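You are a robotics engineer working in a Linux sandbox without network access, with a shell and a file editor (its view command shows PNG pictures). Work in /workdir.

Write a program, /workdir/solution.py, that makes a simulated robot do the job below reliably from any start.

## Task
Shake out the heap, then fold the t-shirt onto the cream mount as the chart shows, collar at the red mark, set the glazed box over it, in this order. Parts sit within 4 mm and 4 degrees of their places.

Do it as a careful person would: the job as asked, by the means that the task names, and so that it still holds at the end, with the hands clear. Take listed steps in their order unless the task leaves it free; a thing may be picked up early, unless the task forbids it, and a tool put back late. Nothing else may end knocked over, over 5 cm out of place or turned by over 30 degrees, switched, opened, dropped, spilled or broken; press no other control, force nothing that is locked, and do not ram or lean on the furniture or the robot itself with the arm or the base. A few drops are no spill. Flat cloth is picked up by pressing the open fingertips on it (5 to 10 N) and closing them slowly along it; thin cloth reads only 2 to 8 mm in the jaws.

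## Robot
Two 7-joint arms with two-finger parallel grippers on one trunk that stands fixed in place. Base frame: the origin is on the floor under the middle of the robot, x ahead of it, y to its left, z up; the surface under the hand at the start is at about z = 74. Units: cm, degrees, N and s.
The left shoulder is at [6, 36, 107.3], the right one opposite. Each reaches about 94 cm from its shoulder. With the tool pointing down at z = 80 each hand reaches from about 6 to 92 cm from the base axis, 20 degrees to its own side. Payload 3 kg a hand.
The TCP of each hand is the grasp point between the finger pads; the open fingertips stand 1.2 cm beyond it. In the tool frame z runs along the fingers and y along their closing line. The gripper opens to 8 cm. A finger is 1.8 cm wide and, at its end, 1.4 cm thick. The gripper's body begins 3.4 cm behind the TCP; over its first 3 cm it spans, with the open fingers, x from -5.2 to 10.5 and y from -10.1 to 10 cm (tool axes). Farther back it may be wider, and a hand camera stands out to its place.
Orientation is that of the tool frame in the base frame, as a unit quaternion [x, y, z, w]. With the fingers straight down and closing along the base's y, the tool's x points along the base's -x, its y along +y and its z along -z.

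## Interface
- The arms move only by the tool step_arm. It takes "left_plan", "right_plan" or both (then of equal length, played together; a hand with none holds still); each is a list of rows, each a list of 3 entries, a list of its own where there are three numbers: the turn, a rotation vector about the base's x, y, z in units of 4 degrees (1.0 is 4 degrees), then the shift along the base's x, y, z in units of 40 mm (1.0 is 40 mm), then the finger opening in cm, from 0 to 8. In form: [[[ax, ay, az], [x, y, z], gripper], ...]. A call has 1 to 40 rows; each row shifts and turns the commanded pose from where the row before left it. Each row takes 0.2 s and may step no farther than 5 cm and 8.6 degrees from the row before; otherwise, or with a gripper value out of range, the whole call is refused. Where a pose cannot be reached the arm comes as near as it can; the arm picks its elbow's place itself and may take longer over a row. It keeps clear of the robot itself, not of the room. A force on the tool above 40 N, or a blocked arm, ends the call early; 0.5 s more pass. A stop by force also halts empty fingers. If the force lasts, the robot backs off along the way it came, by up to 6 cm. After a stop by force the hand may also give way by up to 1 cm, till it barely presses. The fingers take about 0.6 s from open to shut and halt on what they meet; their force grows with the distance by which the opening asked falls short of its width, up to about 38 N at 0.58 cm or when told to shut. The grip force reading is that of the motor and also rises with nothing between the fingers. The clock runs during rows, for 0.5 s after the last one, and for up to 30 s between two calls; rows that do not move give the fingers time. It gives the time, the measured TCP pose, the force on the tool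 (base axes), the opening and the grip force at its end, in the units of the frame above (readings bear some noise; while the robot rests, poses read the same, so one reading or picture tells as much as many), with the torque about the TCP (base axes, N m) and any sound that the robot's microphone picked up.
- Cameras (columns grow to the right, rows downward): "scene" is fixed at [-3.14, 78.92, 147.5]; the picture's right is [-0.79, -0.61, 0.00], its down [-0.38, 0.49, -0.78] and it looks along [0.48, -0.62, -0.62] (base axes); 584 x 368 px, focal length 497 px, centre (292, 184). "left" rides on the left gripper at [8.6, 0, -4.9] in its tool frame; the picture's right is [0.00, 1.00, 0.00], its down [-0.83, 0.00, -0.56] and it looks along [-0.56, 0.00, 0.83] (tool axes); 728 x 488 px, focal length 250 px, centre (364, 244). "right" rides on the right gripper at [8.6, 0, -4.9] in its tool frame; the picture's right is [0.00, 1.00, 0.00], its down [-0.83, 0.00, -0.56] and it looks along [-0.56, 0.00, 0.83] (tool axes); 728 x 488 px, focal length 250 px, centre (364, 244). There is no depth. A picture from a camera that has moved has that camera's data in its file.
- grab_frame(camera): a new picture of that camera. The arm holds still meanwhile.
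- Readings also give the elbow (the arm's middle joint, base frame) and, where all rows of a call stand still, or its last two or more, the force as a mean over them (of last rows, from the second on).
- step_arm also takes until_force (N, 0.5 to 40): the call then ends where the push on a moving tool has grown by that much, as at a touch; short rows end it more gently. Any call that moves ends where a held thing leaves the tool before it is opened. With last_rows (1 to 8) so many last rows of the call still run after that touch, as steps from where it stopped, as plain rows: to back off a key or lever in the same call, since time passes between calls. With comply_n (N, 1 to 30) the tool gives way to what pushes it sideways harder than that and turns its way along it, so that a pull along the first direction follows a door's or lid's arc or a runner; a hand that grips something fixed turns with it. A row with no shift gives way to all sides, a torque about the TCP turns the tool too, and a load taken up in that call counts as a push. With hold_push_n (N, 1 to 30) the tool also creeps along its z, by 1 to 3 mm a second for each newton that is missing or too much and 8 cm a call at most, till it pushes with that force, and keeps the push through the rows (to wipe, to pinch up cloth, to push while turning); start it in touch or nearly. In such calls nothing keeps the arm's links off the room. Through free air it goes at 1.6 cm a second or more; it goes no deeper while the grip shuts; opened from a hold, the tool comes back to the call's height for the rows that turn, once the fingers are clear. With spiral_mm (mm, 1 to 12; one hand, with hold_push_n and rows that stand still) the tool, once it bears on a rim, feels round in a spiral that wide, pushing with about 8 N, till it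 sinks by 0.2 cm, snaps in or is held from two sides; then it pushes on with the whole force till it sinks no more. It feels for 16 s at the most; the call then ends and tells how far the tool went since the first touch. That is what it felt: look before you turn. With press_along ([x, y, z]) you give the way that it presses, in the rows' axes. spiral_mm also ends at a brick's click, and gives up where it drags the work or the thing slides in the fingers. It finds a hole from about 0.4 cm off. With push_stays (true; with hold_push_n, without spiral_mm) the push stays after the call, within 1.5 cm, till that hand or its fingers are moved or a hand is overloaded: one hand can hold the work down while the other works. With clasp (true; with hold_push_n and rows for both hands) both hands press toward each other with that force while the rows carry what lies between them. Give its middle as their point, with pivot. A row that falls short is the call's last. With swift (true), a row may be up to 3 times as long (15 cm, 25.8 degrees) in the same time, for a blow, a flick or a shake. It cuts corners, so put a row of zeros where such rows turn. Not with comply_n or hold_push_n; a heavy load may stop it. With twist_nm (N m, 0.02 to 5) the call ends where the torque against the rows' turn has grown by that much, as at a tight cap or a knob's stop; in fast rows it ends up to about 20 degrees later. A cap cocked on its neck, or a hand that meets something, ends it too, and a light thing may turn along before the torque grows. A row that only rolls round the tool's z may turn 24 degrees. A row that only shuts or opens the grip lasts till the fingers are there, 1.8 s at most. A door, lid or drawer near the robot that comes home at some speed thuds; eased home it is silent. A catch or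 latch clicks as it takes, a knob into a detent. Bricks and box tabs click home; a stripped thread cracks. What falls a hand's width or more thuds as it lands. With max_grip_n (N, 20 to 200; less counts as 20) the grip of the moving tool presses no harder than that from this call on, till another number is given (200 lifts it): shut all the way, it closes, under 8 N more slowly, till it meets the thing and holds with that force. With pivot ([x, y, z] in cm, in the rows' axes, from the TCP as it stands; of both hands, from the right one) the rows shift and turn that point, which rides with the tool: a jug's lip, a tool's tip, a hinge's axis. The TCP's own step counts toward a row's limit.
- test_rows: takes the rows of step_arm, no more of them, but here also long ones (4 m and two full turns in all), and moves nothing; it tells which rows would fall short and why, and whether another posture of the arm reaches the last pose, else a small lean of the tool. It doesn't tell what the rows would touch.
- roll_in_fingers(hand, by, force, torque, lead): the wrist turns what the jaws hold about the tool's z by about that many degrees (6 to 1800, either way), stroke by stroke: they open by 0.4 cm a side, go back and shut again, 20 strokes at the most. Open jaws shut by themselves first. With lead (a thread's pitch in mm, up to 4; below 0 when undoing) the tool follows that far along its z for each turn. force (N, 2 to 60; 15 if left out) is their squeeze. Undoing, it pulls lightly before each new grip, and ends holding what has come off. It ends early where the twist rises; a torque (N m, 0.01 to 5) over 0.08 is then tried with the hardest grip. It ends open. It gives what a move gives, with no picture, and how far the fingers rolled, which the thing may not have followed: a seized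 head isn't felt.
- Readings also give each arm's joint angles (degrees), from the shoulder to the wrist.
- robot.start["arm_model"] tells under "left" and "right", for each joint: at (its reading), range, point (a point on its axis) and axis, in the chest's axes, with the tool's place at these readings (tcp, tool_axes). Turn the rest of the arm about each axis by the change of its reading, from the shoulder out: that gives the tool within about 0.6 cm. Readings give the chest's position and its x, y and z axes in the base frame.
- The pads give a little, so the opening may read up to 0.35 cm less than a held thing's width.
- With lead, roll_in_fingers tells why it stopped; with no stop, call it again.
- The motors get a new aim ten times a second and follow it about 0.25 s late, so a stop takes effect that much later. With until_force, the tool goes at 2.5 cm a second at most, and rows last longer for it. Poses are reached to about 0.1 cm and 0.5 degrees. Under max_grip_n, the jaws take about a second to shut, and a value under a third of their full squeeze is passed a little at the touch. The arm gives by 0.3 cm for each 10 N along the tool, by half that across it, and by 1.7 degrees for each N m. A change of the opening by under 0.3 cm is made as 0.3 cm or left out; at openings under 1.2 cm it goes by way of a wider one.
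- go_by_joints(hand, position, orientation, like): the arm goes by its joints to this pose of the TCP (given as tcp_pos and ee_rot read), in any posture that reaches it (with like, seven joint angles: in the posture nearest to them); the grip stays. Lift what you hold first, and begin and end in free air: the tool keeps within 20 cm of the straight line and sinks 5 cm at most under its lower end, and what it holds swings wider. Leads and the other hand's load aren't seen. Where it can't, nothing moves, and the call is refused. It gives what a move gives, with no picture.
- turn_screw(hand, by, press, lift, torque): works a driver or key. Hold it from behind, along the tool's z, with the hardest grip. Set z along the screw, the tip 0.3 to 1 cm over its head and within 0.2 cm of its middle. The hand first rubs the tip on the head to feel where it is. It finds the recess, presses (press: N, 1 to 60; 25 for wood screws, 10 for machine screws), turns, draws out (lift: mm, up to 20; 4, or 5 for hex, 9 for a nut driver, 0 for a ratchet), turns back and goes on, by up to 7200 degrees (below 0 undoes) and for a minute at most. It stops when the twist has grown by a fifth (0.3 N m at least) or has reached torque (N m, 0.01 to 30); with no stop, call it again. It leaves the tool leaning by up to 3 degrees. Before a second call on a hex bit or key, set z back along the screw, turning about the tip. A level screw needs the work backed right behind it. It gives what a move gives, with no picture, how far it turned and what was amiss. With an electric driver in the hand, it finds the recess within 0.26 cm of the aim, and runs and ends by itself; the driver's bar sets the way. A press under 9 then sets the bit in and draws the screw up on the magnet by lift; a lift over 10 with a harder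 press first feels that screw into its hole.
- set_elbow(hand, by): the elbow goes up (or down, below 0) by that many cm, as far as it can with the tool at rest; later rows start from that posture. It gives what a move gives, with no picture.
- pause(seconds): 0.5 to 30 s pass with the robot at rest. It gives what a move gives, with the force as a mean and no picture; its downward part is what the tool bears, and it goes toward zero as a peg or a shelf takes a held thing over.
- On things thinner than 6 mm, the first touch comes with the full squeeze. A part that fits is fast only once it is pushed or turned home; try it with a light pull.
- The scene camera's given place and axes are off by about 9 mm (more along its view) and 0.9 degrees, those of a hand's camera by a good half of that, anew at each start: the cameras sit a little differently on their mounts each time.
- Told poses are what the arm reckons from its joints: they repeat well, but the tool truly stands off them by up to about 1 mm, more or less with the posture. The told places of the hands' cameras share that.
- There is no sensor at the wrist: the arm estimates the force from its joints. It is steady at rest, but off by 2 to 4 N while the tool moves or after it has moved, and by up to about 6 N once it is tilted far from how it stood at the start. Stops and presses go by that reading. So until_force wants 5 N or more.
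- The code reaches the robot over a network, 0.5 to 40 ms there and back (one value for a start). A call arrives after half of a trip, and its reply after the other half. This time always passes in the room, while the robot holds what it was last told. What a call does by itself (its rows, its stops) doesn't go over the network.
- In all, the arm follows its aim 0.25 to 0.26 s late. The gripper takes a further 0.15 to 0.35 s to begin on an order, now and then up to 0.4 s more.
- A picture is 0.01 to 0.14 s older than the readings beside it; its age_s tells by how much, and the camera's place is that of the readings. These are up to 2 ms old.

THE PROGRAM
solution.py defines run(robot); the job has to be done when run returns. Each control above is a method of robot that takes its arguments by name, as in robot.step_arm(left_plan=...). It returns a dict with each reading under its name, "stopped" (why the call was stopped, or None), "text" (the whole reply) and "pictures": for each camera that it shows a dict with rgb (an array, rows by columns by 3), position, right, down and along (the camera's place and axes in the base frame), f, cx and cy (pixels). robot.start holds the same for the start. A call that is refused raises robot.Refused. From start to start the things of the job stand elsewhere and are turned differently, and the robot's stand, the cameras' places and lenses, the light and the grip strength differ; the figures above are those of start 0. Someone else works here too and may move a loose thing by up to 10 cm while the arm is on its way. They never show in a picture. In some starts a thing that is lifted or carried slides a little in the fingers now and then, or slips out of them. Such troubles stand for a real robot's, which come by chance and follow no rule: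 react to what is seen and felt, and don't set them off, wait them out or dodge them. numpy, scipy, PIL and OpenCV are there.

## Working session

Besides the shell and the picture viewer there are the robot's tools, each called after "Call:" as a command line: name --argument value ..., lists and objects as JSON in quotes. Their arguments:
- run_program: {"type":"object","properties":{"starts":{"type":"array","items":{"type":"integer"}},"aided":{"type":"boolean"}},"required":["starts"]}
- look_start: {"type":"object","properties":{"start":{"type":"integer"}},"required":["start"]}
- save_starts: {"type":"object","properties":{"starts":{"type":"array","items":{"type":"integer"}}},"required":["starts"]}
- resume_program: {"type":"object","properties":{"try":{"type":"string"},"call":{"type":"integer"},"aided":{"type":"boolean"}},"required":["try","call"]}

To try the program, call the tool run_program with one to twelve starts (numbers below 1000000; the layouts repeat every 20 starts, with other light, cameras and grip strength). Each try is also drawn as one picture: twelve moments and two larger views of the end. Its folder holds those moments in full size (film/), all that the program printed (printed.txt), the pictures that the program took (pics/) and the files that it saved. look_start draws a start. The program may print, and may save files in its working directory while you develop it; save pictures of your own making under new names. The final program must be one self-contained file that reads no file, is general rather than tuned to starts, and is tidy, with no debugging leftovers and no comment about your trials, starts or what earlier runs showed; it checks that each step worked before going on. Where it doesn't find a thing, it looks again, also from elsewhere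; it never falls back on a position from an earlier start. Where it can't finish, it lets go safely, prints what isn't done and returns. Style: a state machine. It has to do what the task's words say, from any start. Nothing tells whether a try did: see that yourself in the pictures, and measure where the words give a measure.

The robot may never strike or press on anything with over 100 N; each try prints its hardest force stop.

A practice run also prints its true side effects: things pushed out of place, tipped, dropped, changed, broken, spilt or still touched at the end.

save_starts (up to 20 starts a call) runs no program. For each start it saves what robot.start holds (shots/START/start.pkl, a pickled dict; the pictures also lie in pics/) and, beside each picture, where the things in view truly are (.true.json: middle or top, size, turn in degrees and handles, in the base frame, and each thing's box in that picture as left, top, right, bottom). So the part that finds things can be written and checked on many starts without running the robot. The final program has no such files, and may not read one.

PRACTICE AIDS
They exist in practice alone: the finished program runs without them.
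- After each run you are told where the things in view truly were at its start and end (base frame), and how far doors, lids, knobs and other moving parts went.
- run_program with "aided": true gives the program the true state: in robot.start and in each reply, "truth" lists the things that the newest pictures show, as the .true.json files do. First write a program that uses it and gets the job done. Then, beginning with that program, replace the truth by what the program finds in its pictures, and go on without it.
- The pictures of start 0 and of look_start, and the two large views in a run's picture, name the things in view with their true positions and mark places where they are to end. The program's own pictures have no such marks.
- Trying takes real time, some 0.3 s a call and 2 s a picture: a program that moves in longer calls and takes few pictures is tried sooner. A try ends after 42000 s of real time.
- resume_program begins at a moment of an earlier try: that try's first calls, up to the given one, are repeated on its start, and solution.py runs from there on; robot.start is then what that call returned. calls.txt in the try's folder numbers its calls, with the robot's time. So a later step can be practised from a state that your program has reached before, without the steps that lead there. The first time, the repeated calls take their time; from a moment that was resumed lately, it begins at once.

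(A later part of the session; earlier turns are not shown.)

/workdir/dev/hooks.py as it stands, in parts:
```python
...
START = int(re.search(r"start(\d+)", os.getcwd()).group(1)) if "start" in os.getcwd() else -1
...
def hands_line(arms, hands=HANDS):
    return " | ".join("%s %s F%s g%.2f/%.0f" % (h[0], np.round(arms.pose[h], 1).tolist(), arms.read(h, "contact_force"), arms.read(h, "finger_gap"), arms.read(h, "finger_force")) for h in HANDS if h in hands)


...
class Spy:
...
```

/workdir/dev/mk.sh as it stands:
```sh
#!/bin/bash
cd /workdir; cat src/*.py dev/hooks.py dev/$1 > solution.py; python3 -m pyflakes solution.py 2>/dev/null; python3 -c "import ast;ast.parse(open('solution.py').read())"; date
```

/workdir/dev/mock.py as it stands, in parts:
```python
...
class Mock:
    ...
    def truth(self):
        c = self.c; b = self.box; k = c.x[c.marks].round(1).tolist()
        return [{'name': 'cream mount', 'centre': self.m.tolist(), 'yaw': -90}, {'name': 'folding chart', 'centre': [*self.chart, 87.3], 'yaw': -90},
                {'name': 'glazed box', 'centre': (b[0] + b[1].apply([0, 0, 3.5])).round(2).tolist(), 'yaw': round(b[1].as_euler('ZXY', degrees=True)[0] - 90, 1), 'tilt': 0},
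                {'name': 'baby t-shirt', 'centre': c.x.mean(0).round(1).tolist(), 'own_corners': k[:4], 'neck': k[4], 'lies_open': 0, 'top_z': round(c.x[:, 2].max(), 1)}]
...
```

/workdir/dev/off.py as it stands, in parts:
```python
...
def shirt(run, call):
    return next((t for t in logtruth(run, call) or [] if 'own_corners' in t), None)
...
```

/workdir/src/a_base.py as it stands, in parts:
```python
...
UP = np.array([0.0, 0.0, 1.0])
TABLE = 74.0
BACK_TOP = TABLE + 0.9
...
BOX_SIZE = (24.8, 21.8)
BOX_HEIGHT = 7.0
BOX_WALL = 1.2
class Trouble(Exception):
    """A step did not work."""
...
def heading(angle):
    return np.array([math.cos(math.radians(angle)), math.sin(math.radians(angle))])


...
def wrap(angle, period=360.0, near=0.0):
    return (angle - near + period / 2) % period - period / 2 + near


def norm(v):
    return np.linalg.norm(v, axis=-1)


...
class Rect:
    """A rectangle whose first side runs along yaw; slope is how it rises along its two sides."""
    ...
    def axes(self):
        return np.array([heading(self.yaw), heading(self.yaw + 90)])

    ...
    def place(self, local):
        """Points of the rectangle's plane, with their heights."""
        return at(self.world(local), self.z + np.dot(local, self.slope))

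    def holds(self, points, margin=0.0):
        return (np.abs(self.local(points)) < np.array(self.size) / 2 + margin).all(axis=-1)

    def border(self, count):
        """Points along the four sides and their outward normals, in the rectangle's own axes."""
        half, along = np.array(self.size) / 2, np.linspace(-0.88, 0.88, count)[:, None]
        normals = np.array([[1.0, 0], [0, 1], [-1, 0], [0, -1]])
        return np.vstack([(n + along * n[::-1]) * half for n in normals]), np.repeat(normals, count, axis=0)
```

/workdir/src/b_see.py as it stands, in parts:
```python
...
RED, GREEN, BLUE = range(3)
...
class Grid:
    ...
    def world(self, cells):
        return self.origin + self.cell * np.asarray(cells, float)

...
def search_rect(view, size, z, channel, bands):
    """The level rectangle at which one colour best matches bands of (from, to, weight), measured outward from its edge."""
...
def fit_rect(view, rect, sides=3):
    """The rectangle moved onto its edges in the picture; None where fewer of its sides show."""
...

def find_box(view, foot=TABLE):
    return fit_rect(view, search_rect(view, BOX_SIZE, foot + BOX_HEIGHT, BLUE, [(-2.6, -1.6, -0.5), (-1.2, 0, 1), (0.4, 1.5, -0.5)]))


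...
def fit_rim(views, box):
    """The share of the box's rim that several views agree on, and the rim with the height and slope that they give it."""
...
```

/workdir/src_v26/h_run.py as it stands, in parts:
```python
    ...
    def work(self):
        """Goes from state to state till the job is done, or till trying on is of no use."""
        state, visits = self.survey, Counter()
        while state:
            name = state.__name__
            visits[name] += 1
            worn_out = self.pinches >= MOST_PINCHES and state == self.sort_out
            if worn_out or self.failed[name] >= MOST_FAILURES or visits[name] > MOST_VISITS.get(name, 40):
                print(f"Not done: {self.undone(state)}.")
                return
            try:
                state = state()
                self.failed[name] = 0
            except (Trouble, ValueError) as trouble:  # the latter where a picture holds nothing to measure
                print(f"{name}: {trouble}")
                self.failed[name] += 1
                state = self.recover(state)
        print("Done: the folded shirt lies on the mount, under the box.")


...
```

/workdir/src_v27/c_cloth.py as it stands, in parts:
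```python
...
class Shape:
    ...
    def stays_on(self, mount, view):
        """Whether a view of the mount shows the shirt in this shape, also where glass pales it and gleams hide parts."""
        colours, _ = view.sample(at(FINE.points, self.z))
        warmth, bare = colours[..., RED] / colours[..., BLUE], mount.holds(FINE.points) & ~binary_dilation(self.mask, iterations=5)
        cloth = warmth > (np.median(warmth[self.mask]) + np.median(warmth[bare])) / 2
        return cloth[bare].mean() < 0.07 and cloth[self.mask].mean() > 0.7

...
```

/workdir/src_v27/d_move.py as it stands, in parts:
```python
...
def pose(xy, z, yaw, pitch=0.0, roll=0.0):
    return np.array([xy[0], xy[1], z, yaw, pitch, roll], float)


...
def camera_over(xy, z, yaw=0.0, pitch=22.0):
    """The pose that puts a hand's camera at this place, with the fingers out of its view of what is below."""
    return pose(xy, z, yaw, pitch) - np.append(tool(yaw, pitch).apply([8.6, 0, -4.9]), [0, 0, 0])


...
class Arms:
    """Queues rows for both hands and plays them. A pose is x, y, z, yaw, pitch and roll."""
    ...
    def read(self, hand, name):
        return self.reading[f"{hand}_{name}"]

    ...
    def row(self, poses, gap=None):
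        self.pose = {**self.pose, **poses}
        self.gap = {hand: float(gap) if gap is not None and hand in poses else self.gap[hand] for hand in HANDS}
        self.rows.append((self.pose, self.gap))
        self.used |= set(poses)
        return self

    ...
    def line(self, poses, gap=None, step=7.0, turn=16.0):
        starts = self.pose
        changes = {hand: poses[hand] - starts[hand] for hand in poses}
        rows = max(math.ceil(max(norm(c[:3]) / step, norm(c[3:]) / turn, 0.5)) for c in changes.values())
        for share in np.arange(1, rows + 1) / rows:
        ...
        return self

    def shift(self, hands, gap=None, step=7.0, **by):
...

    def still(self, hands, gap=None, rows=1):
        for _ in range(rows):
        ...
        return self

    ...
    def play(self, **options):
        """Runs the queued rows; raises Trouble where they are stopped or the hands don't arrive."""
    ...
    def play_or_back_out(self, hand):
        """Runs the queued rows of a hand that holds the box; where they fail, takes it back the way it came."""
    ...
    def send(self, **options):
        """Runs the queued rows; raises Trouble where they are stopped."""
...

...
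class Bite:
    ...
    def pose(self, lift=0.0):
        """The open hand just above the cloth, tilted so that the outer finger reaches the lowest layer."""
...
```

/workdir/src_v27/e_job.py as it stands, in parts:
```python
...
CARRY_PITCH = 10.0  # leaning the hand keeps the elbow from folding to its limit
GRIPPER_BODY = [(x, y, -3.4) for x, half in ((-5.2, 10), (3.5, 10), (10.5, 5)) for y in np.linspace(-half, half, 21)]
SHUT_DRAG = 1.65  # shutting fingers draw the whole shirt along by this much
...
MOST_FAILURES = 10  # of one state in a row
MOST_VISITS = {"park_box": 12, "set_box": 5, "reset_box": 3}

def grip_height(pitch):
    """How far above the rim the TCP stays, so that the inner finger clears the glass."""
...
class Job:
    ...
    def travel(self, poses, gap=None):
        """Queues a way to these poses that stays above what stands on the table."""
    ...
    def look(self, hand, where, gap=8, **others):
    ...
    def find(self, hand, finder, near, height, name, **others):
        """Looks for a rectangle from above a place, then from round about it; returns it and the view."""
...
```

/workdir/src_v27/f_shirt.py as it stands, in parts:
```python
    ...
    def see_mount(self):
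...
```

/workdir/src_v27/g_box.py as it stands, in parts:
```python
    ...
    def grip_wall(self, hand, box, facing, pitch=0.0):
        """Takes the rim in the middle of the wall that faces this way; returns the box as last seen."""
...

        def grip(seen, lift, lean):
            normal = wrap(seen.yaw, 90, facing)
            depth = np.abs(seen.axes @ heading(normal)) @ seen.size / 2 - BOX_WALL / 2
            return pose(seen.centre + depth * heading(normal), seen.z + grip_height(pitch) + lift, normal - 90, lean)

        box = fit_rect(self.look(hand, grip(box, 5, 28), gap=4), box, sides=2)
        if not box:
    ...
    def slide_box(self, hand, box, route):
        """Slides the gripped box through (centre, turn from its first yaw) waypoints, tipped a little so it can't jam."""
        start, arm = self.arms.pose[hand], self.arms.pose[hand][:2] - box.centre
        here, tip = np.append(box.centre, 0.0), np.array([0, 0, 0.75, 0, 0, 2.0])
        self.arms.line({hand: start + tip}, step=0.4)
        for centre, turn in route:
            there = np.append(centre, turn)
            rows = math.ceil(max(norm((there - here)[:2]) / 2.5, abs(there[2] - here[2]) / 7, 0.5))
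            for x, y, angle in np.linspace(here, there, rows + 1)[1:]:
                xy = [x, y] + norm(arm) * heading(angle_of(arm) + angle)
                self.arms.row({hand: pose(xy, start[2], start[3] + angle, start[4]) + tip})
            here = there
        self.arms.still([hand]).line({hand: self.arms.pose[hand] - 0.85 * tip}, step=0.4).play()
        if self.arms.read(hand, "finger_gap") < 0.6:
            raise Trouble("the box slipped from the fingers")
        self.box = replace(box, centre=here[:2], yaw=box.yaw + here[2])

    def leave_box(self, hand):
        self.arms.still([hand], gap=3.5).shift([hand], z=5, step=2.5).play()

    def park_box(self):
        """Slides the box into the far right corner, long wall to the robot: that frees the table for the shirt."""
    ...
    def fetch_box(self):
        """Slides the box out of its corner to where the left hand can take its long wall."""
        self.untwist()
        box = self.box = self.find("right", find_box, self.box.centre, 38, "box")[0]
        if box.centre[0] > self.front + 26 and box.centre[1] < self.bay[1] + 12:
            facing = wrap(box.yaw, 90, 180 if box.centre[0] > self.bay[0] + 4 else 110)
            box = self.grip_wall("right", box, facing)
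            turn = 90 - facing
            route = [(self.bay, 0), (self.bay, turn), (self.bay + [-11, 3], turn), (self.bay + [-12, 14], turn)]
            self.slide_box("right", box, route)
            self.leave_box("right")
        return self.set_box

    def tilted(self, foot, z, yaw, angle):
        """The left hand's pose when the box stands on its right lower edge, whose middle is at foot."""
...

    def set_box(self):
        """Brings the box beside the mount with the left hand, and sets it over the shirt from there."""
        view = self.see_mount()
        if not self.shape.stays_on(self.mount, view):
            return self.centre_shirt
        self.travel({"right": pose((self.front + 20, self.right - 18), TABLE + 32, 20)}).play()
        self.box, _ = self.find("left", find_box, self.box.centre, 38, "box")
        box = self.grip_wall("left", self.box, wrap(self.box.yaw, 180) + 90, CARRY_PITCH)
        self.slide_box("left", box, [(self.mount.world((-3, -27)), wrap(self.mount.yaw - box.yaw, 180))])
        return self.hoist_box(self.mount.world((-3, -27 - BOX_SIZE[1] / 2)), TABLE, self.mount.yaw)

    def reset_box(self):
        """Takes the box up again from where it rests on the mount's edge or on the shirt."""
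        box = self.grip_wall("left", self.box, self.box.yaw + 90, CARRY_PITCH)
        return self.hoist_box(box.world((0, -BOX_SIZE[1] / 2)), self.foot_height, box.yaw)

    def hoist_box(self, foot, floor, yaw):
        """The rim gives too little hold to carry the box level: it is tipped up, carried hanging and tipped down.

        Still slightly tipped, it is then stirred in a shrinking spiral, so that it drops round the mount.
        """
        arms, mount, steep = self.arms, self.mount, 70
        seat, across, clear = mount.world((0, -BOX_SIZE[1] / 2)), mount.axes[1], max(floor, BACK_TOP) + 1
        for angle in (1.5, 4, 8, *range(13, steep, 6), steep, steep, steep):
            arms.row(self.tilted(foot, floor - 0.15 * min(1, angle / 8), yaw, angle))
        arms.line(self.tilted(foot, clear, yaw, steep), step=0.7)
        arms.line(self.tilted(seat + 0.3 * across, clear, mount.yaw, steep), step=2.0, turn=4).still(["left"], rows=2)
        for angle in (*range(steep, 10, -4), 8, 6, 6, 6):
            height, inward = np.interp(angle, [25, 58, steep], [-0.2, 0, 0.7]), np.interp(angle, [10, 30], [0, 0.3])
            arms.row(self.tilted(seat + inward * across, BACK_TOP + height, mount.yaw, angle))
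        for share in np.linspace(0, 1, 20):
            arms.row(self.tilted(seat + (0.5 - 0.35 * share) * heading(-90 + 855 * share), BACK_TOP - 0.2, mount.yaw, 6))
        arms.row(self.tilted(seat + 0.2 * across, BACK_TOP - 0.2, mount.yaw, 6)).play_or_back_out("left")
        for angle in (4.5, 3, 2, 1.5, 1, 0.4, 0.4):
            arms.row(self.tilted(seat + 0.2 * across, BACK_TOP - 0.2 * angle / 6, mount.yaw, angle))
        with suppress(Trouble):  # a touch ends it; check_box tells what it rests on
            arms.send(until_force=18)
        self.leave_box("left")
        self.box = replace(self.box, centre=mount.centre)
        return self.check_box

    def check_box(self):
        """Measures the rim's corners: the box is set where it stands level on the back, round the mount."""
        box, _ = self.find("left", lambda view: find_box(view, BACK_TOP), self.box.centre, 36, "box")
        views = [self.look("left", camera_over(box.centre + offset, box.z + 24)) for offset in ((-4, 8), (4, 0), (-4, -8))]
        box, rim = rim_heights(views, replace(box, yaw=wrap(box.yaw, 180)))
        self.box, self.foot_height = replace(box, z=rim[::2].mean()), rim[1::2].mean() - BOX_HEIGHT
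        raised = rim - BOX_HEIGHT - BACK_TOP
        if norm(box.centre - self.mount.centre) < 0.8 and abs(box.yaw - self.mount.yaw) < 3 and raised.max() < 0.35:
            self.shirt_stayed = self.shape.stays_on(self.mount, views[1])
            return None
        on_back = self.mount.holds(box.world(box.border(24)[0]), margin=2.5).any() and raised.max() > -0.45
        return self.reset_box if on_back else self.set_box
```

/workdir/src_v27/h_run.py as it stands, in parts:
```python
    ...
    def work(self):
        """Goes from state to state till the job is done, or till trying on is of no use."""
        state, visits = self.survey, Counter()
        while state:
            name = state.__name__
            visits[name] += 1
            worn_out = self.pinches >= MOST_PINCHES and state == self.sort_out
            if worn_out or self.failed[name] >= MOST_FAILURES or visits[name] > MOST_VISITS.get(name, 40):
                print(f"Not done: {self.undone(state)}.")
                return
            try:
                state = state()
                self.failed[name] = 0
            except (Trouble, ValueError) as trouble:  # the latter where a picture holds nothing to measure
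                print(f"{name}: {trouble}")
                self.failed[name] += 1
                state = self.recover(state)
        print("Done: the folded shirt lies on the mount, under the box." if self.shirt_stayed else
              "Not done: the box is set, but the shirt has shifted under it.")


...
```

```bash
cd /workdir; python3 - <<'E'
def sub(path, old, new):
    s = open(path).read(); assert s.count(old) == 1, (path, old, s.count(old)); open(path, 'w').write(s.replace(old, new))
p='src/g_box.py'
sub(p, '''        def grip(seen, lift, lean):
            normal = wrap(seen.yaw, 90, facing)
            depth = np.abs(seen.axes @ heading(normal)) @ seen.size / 2 - BOX_WALL / 2
            return pose(seen.centre + depth * heading(normal), seen.z + grip_height(pitch) + lift, normal - 90, lean)
''', '''        def grip(seen, lift, lean):
            normal = wrap(seen.yaw, 90, facing)
            outward = seen.axes @ heading(normal)
            spot = seen.place(outward * np.subtract(seen.size, BOX_WALL) / 2)
            return pose(spot, spot[2] + grip_height(pitch) + lift, normal - 90, lean, math.degrees(outward @ seen.slope))
''')
sub(p, '''        self.arms.still([hand]).line({hand: self.arms.pose[hand] - 0.85 * tip}, step=0.4).play()
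        if self.arms.read(hand, "finger_gap") < 0.6:
            raise Trouble("the box slipped from the fingers")
        self.box = replace(box, centre=here[:2], yaw=box.yaw + here[2])

    def leave_box(self, hand):
        self.arms.still([hand], gap=3.5).shift([hand], z=5, step=2.5).play()
''', '''        self.arms.play()
        if self.arms.read(hand, "finger_gap") < 0.6:
            raise Trouble("the box slipped from the fingers")
        self.box = replace(box, centre=here[:2], yaw=box.yaw + here[2])

    def leave_box(self, hand):
        """Lowers the box that is still a little tipped, and lets go of it."""
        self.arms.line({hand: self.arms.pose[hand] - 0.85 * BOX_TIP}, step=0.3).still([hand], gap=3.5).shift([hand], z=5, step=2.5).play()
''')
sub(p, '''        here, tip = np.append(box.centre, 0.0), np.array([0, 0, 0.75, 0, 0, 2.0])
        self.arms.line({hand: start + tip}, step=0.4)
''', '''        here = np.append(box.centre, 0.0)
        self.arms.line({hand: start + BOX_TIP}, step=0.4)
''')
sub(p, "start[3] + angle, start[4]) + tip})", "start[3] + angle, start[4]) + BOX_TIP})")
s = open(p).read()
s = s[:s.index('    def set_box(self):')] + '''    def set_box(self):
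        """Brings the box beside the mount with the left hand, and sets it over the shirt from there."""
        view = self.see_mount()
        if not self.shape.stays_on(self.mount, view):
            return self.centre_shirt
        self.travel({"right": pose((self.front + 20, self.right - 18), TABLE + 32, 20)}).play()
        self.box, _ = self.find("left", find_box, self.box.centre, 38, "box")
        box = self.grip_wall("left", self.box, wrap(self.box.yaw, 180) + 90, CARRY_PITCH)
        self.slide_box("left", box, [(self.mount.world(BOX_BESIDE), wrap(self.mount.yaw - box.yaw, 180))])
        self.hoist_box()
        return self.check_box

    def hoist_box(self):
        """The rim gives too little hold to carry the box level: it is tipped up, carried hanging and tipped down.

        Still slightly tipped, it is then stirred in a shrinking spiral, so that it drops round the mount.
        """
        arms, yaw, across, steep = self.arms, self.mount.yaw, self.mount.axes[1], 70
        foot, seat = self.mount.world([BOX_BESIDE, (0, 0)]) - across * BOX_SIZE[1] / 2
        for angle in (4, 8, *range(13, steep, 6), steep, steep, steep):
            arms.row(self.tilted(foot, TABLE - 0.15 * min(1, angle / 8), yaw, angle))
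        arms.line(self.tilted(foot, BACK_TOP + 1, yaw, steep), step=0.7)
        arms.line(self.tilted(seat + 0.3 * across, BACK_TOP + 1, yaw, steep), step=2.0).still(["left"], rows=2)
        for angle in (*range(steep, 10, -4), 8, 6, 6, 6):
            height, inward = np.interp(angle, [25, 58, steep], [-0.2, 0, 0.7]), np.interp(angle, [10, 30], [0, 0.3])
            arms.row(self.tilted(seat + inward * across, BACK_TOP + height, yaw, angle))
        for share in np.linspace(0, 1, 20):
            arms.row(self.tilted(seat + (0.5 - 0.35 * share) * heading(-90 + 855 * share), BACK_TOP - 0.2, yaw, 6))
        arms.row(self.tilted(seat + 0.2 * across, BACK_TOP - 0.2, yaw, 6)).play_or_back_out("left")
        for angle in (4.5, 3, 2, 1.5, 1, 0.4, 0.4):
            arms.row(self.tilted(seat + 0.2 * across, BACK_TOP - 0.2 * angle / 6, yaw, angle))
        with suppress(Trouble):  # a touch ends it; check_box tells what it rests on
            arms.send(until_force=18)
        self.box = replace(self.box, centre=self.mount.centre)
        self.release_box("left")

    def check_box(self):
        """Measures the rim: the box is set where it stands level on the back, round the mount and the unmoved shirt."""
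        box, _ = self.find("left", lambda view: find_box(view, BACK_TOP, sides=2), self.box.centre, 36, "box")
        views = [self.look("left", camera_over(box.centre + offset, box.z + 24)) for offset in ((-4, 8), (4, 0), (-4, -8))]
        share, box = max((fit_rim(views, replace(box, yaw=wrap(box.yaw + turn, 180))) for turn in (0, 90)), key=lambda fit: fit[0])
        if share < 0.6:
            raise Trouble("the views of the box do not agree")
        self.box, mount = box, self.mount
        raised = box.z + np.abs(box.slope) @ BOX_SIZE / 2 - BOX_HEIGHT - BACK_TOP
        if norm(box.centre - mount.centre) < 0.8 and abs(box.yaw - mount.yaw) < 3 and raised < 0.35:
            return None if self.shape.stays_on(mount, views[1]) else self.clear_box
        return self.clear_box if mount.holds(box.world(box.border(24)[0]), margin=2.5).any() else self.set_box

    def clear_box(self):
        """Takes the box off the mount, so that the shirt can be checked: tips it up and slides it away on its lower edge."""
        arms, mount = self.arms, self.mount
        box = self.grip_wall("left", self.box, self.box.yaw + 90, CARRY_PITCH)
        foot = box.place((0, BOX_HEIGHT * box.slope[1] - BOX_SIZE[1] / 2)) - BOX_HEIGHT * UP
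        angle, edge = max(17, math.degrees(box.slope[1]) + 7), mount.axes[1] * BOX_SIZE[1] / 2
        arms.line(self.tilted(foot[:2], foot[2], box.yaw, angle), step=0.8)
        arms.line(self.tilted(mount.world(BOX_BESIDE) - edge, TABLE, mount.yaw, angle), step=1.5, turn=2)
        arms.line(self.tilted(mount.world(BOX_BESIDE) - edge, TABLE, mount.yaw, 2), step=1.2)
        arms.line(self.tilted(self.bay + BOX_FETCHED - edge, TABLE, mount.yaw, 2), step=2.5).play()
        self.box, self.nudges = Rect(self.bay + BOX_FETCHED, mount.yaw, BOX_SIZE, TABLE + BOX_HEIGHT), 0
        self.leave_box("left")
        return self.centre_shirt
'''
open(p, 'w').write(s)
sub(p, '''    def leave_box(self, hand):
        """Lowers the box that is still a little tipped, and lets go of it."""
        self.arms.line({hand: self.arms.pose[hand] - 0.85 * BOX_TIP}, step=0.3).still([hand], gap=3.5).shift([hand], z=5, step=2.5).play()
''', '''    def leave_box(self, hand, lower=0.85):
        """Lowers the box, which is still a little tipped, and lets go of it."""
        arms = self.arms
        arms.line({hand: arms.pose[hand] - lower * BOX_TIP}, step=0.3).still([hand], gap=3.5).shift([hand], z=5, step=2.5).play()
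''')
sub(p, '''self.release_box("left")''', '''self.leave_box("left", lower=0)''')
sub(p, "(self.bay + [-12, 14], turn)]", "(self.bay + BOX_FETCHED, turn)]")
sub('src/b_see.py', '''def find_box(view, foot=TABLE):
    return fit_rect(view, search_rect(view, BOX_SIZE, foot + BOX_HEIGHT, BLUE, [(-2.6, -1.6, -0.5), (-1.2, 0, 1), (0.4, 1.5, -0.5)]))''',
'''def find_box(view, foot=TABLE, sides=3):
    bands = [(-2.6, -1.6, -0.5), (-1.2, 0, 1), (0.4, 1.5, -0.5)]
    return fit_rect(view, search_rect(view, BOX_SIZE, foot + BOX_HEIGHT, BLUE, bands), sides)''')
sub('src/e_job.py', '''GRIPPER_BODY = ''', '''BOX_TIP = np.array([0, 0, 0.75, 0, 0, 2.0])  # the change of a hand's pose that tips the box for sliding
BOX_FETCHED = (-12, 14)  # where both hands reach the box, from the bay in which it is turned
BOX_BESIDE = (-3, -27)  # where it is tipped up, from the mount
GRIPPER_BODY = ''')
sub('src/e_job.py', '''{"park_box": 12, "set_box": 5, "reset_box": 3}''', '''{"park_box": 16, "set_box": 10, "clear_box": 8}''')
s = open('src/h_run.py').read().replace('self.reset_box', 'self.clear_box')
s = s.replace('''under the box." if self.shirt_stayed else
              "Not done: the box is set, but the shirt has shifted under it.")''', 'under the box.")')
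open('src/h_run.py', 'w').write(s)
E
grep -n "self.box\b" src/*.py | grep -v "^src/g_box"; cat dev/exp_box.py | head -40
```

```text
src/e_job.py:108:        self.box, views = self.calibrate("right", find_box, starts["right"], "box")
src/e_job.py:110:        if not (self.front < self.mount.centre[0] - 8 and self.back > self.front + 55 and self.right < self.box.centre[1] - 6):
src/f_shirt.py:23:        at_box = (z < self.box.z + 0.6) & (y < self.box.centre[1] + BOX_SIZE[0] / 2 + 2)
src/f_shirt.py:24:        limit = np.where(at_box, np.minimum(limit, self.box.centre[0] - BOX_SIZE[1] / 2), limit)
src/f_shirt.py:149:        if self.box.centre[0] < self.bay[0]:

def drag_box(A, robot, c, yaw, route):
    """right hand; c centre, yaw of long side; route: list of (centre, yaw)"""
    best = None
    for k in range(4):
        n = yaw + 90 * k
        for flip in (0, 180):
            ty = wrap(n + 90 + flip)
            tys = [ty + y - yaw for _, y in route] + [ty]
            cost = max(abs(t - 20) for t in tys) + 0.8 * abs(wrap(n + route[-1][1] - yaw - 180)) * (1 if route[-1][0][0] > 60 else 0) + 0.8 * abs(wrap(n - 180)) * (1 if c[0] > 60 else 0)
            if best is None or cost < best[0]:
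                best = (cost, n, ty, 11.8 if k % 2 == 0 else 10.3)
    _, n, ty, d = best
    g = c + d * heading(n)
    A.to({"right": ((g[0], g[1], 96), tool(ty), 4)}).to({"right": ((g[0], g[1], 83), None, 4)}, step=5).to({"right": ((g[0], g[1], 81.2), None, 4)}, step=0.9).wait(1).to({"right": (None, None, 0)}).wait(3).play()
    A.rd("box held", "right")
    for c2, y2 in route:
        c1, y1 = c, yaw
        k = max(1, math.ceil(np.linalg.norm((c2 - c1)[:2]) / 2.5), math.ceil(abs(y2 - y1) / 7))
        for t in np.arange(1, k + 1) / k:
            a = (y2 - y1) * t
            g = c1 + t * (c2 - c1) + d * heading(n + a)
            A.row({"right": ((g[0], g[1], 81.3), tool(ty + a), 0)})
        n += y2 - y1; ty += y2 - y1; c, yaw = c2, y2
    A.play(); A.rd("box dragged", "right")
    A.to({"right": (None, None, 3)}).wait(2).to({"right": (A.pos["right"] + [0, 0, 5], None, 3)}, step=3)
    A.to({"right": ((50, -14, 104), tool(0, 15), 8)}).play()
    box = thing(robot.grab_frame(camera="right"), "glazed"); print(box)
    return np.array(box["centre"]), wrap(box["yaw"] + 90, 180)


def run(robot):
    A = Arms(robot)
    s = start_no(); print(os.getcwd(), s)
    theta = [45, 37, 45, 30][s // 20 % 4]
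    A.to({"left": ((50, 56, 108), tool(0, 34), 8), "right": ((50, -8, 110), tool(0, 25), 8)}).play()
    box = thing(robot.grab_frame(camera="right"), "glazed")
    m = np.array(thing(robot.grab_frame(camera="left"), "cream")["centre"])
    c = np.array(box["centre"]); yaw = wrap(box["yaw"] + 90, 180)
    c, yaw = drag_box(A, robot, c, yaw, [(m + [-2, -70, 0], yaw), (m + [-2, -71, 0], 0), (m + [-2, -73.5, 0], 0), (m + [29, -73.5, 0], 0)])
```

```bash
cd /workdir; cat > dev/exp_d.py <<'E'


import functools
DROPS = [[15, 23], [17, 27], [20, 31], [24, 34], [28, 38], [30, 43], [32, 48], [13, 25], [18, 29], [26, 53], [33, 22], [35, 27]][START % 12]
BOXONLY = True
fmt = lambda v: "(%.1f %.1f y%.0f)" % (*v.centre, v.yaw)
_pob = Arms.play_or_back_out


def dropping(self, hand):
    if not DROPS:
        return _pob(self, hand)
    r = DROPS.pop(0)
    self.rows = [(p, {**g, hand: 4.0} if i >= r - 2 else g) for i, (p, g) in enumerate(self.rows[:r + 2])]
    self.gap = self.rows[-1][1]
    self.send()
    raise Trouble("dropped at %d" % r)


Arms.play_or_back_out = dropping


class Stub:
    def stays_on(self, *a):
        return True


class Dev(Job):
    def shake_out(self):
        if not BOXONLY:
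            return super().shake_out()
        m, a, hc = self.mount.centre, self.arms, self.shape.centre
        self.travel({"left": pose(hc, 90, 0)}, gap=6).line({"left": pose(hc, 77.5, 0)}, step=4).still(["left"], gap=0)
        far = (min(m[0] + 28, 72), m[1] + 8)
        a.line({"left": pose(hc, 112, 0)}).line({"left": pose(m + (0, 5), 112, 0)}).line({"left": pose(far, 108, 0)}).line({"left": pose(far, 87, 0)}).still(["left"], gap=6)
        a.line({"left": pose(m + (10, 0), 108, 0)}).send()
        self.shape = Stub()
        return self.fetch_box

    def centre_shirt(self):
        if not BOXONLY:
            return super().centre_shirt()
        return self.fetch_box

    def check_box(self):
        nxt = super().check_box()
        t, m = truth("glazed"), self.mount.centre
        print("[chk %.1f %.1f y%.0f t%.0f,%.0f | true %.1f %.1f y%.0f t%s]" % (*(self.box.centre - m), self.box.yaw, *np.degrees(self.box.slope), *(t["centre"][:2] - m), wrap(t["yaw"] + 90, 180), t.get("tilt")), end=" ")
        return nxt


def staged(name):
    plain = getattr(Dev, name)

    @functools.wraps(plain)
    def state(self):
        self.robot.log.write("STATE %s\n" % name)
        try:
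            nxt = plain(self)
        except Trouble as e:
            print("#%d" % self.robot.calls, end=" ")
            self.robot.log.write("TROUBLE %s %s\n" % (e, hands_line(self.arms)))
            raise Trouble(str(e)[:75])
        if name in ("clear_box",): print(name, end=" ")
        return nxt
    setattr(Dev, name, state)


for _n in "survey park_box sort_out shake_out spread lay_by_hem turn_over fold_sides slide_strip fold_top smooth_collar carry_shirt centre_shirt fetch_box set_box clear_box check_box".split():
    staged(_n)


def run(robot):
    Dev(Spy(robot)).work()
E
bash dev/mk.sh exp_d.py; cd dev; timeout 300 python3 -c "
from mock import *
play(3)" 2>&1 | tail -20; tail -30 mock.py | head -40 | cut -c1-200 | tail -14
```

```text
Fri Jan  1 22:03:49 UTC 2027
      MOCK 51 left hits box [42.1 30.7 98.3]
#51 set_box: dropped at 24
      MOCK 52 left hits box [42.5 34.6 98.3]
      MOCK 53 left hits box [ 42.5  34.6 100.8]
      MOCK 54 left hits box [ 42.5  34.6 100.8]
      MOCK 55 left hits box [ 43.4  34.  101.1]
#62 check_box: the views of the box do not agree
#73 check_box: the views of the box do not agree
#84 check_box: the views of the box do not agree
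#95 check_box: the views of the box do not agree
#106 check_box: the views of the box do not agree
#117 check_box: the views of the box do not agree
#128 check_box: the views of the box do not agree
#139 check_box: the views of the box do not agree
#150 check_box: the views of the box do not agree
#161 check_box: the views of the box do not agree
Not done: the box is not set over the shirt.
== mock 3 sim 170 s, awake 9 s, real 16 s, calls 164 [41.68, 26.78, 87.43] -90.3 [44.  58.5 75. ]
                for z in (-4, -8, -12): poly(W(rect(-3, 3, -10, 10, z)), (200, 200, 200))
        im = cv2.resize(im, None, fx=1 / S, fy=1 / S, interpolation=cv2.INTER_AREA)
        return np.clip(im + self.rng.normal(0, 1.5, im.shape), 0, 255).astype(np.uint8)

def play(s, flat=None):
    import runpy, shutil
    out = f'/workdir/runs/mock_start{s}'; shutil.rmtree(out, ignore_errors=True); os.makedirs(out + '/pics'); os.chdir(out)
    M = Mock(s, out, flat); M.start['truth'] = M.truth(); t = time.time()
    runpy.run_path('/workdir/solution.py')['run'](M)
    print('== mock', s, 'sim %.0f s, awake %.0f s, real %.0f s, calls %d' % (M.t, M.awake_t, time.time() - t, M.calls), M.truth()[2]['centre'], M.truth()[2]['yaw'], M.m)
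    return M

if __name__ == '__main__':
    for s in sys.argv[1:]: play(int(s))
```

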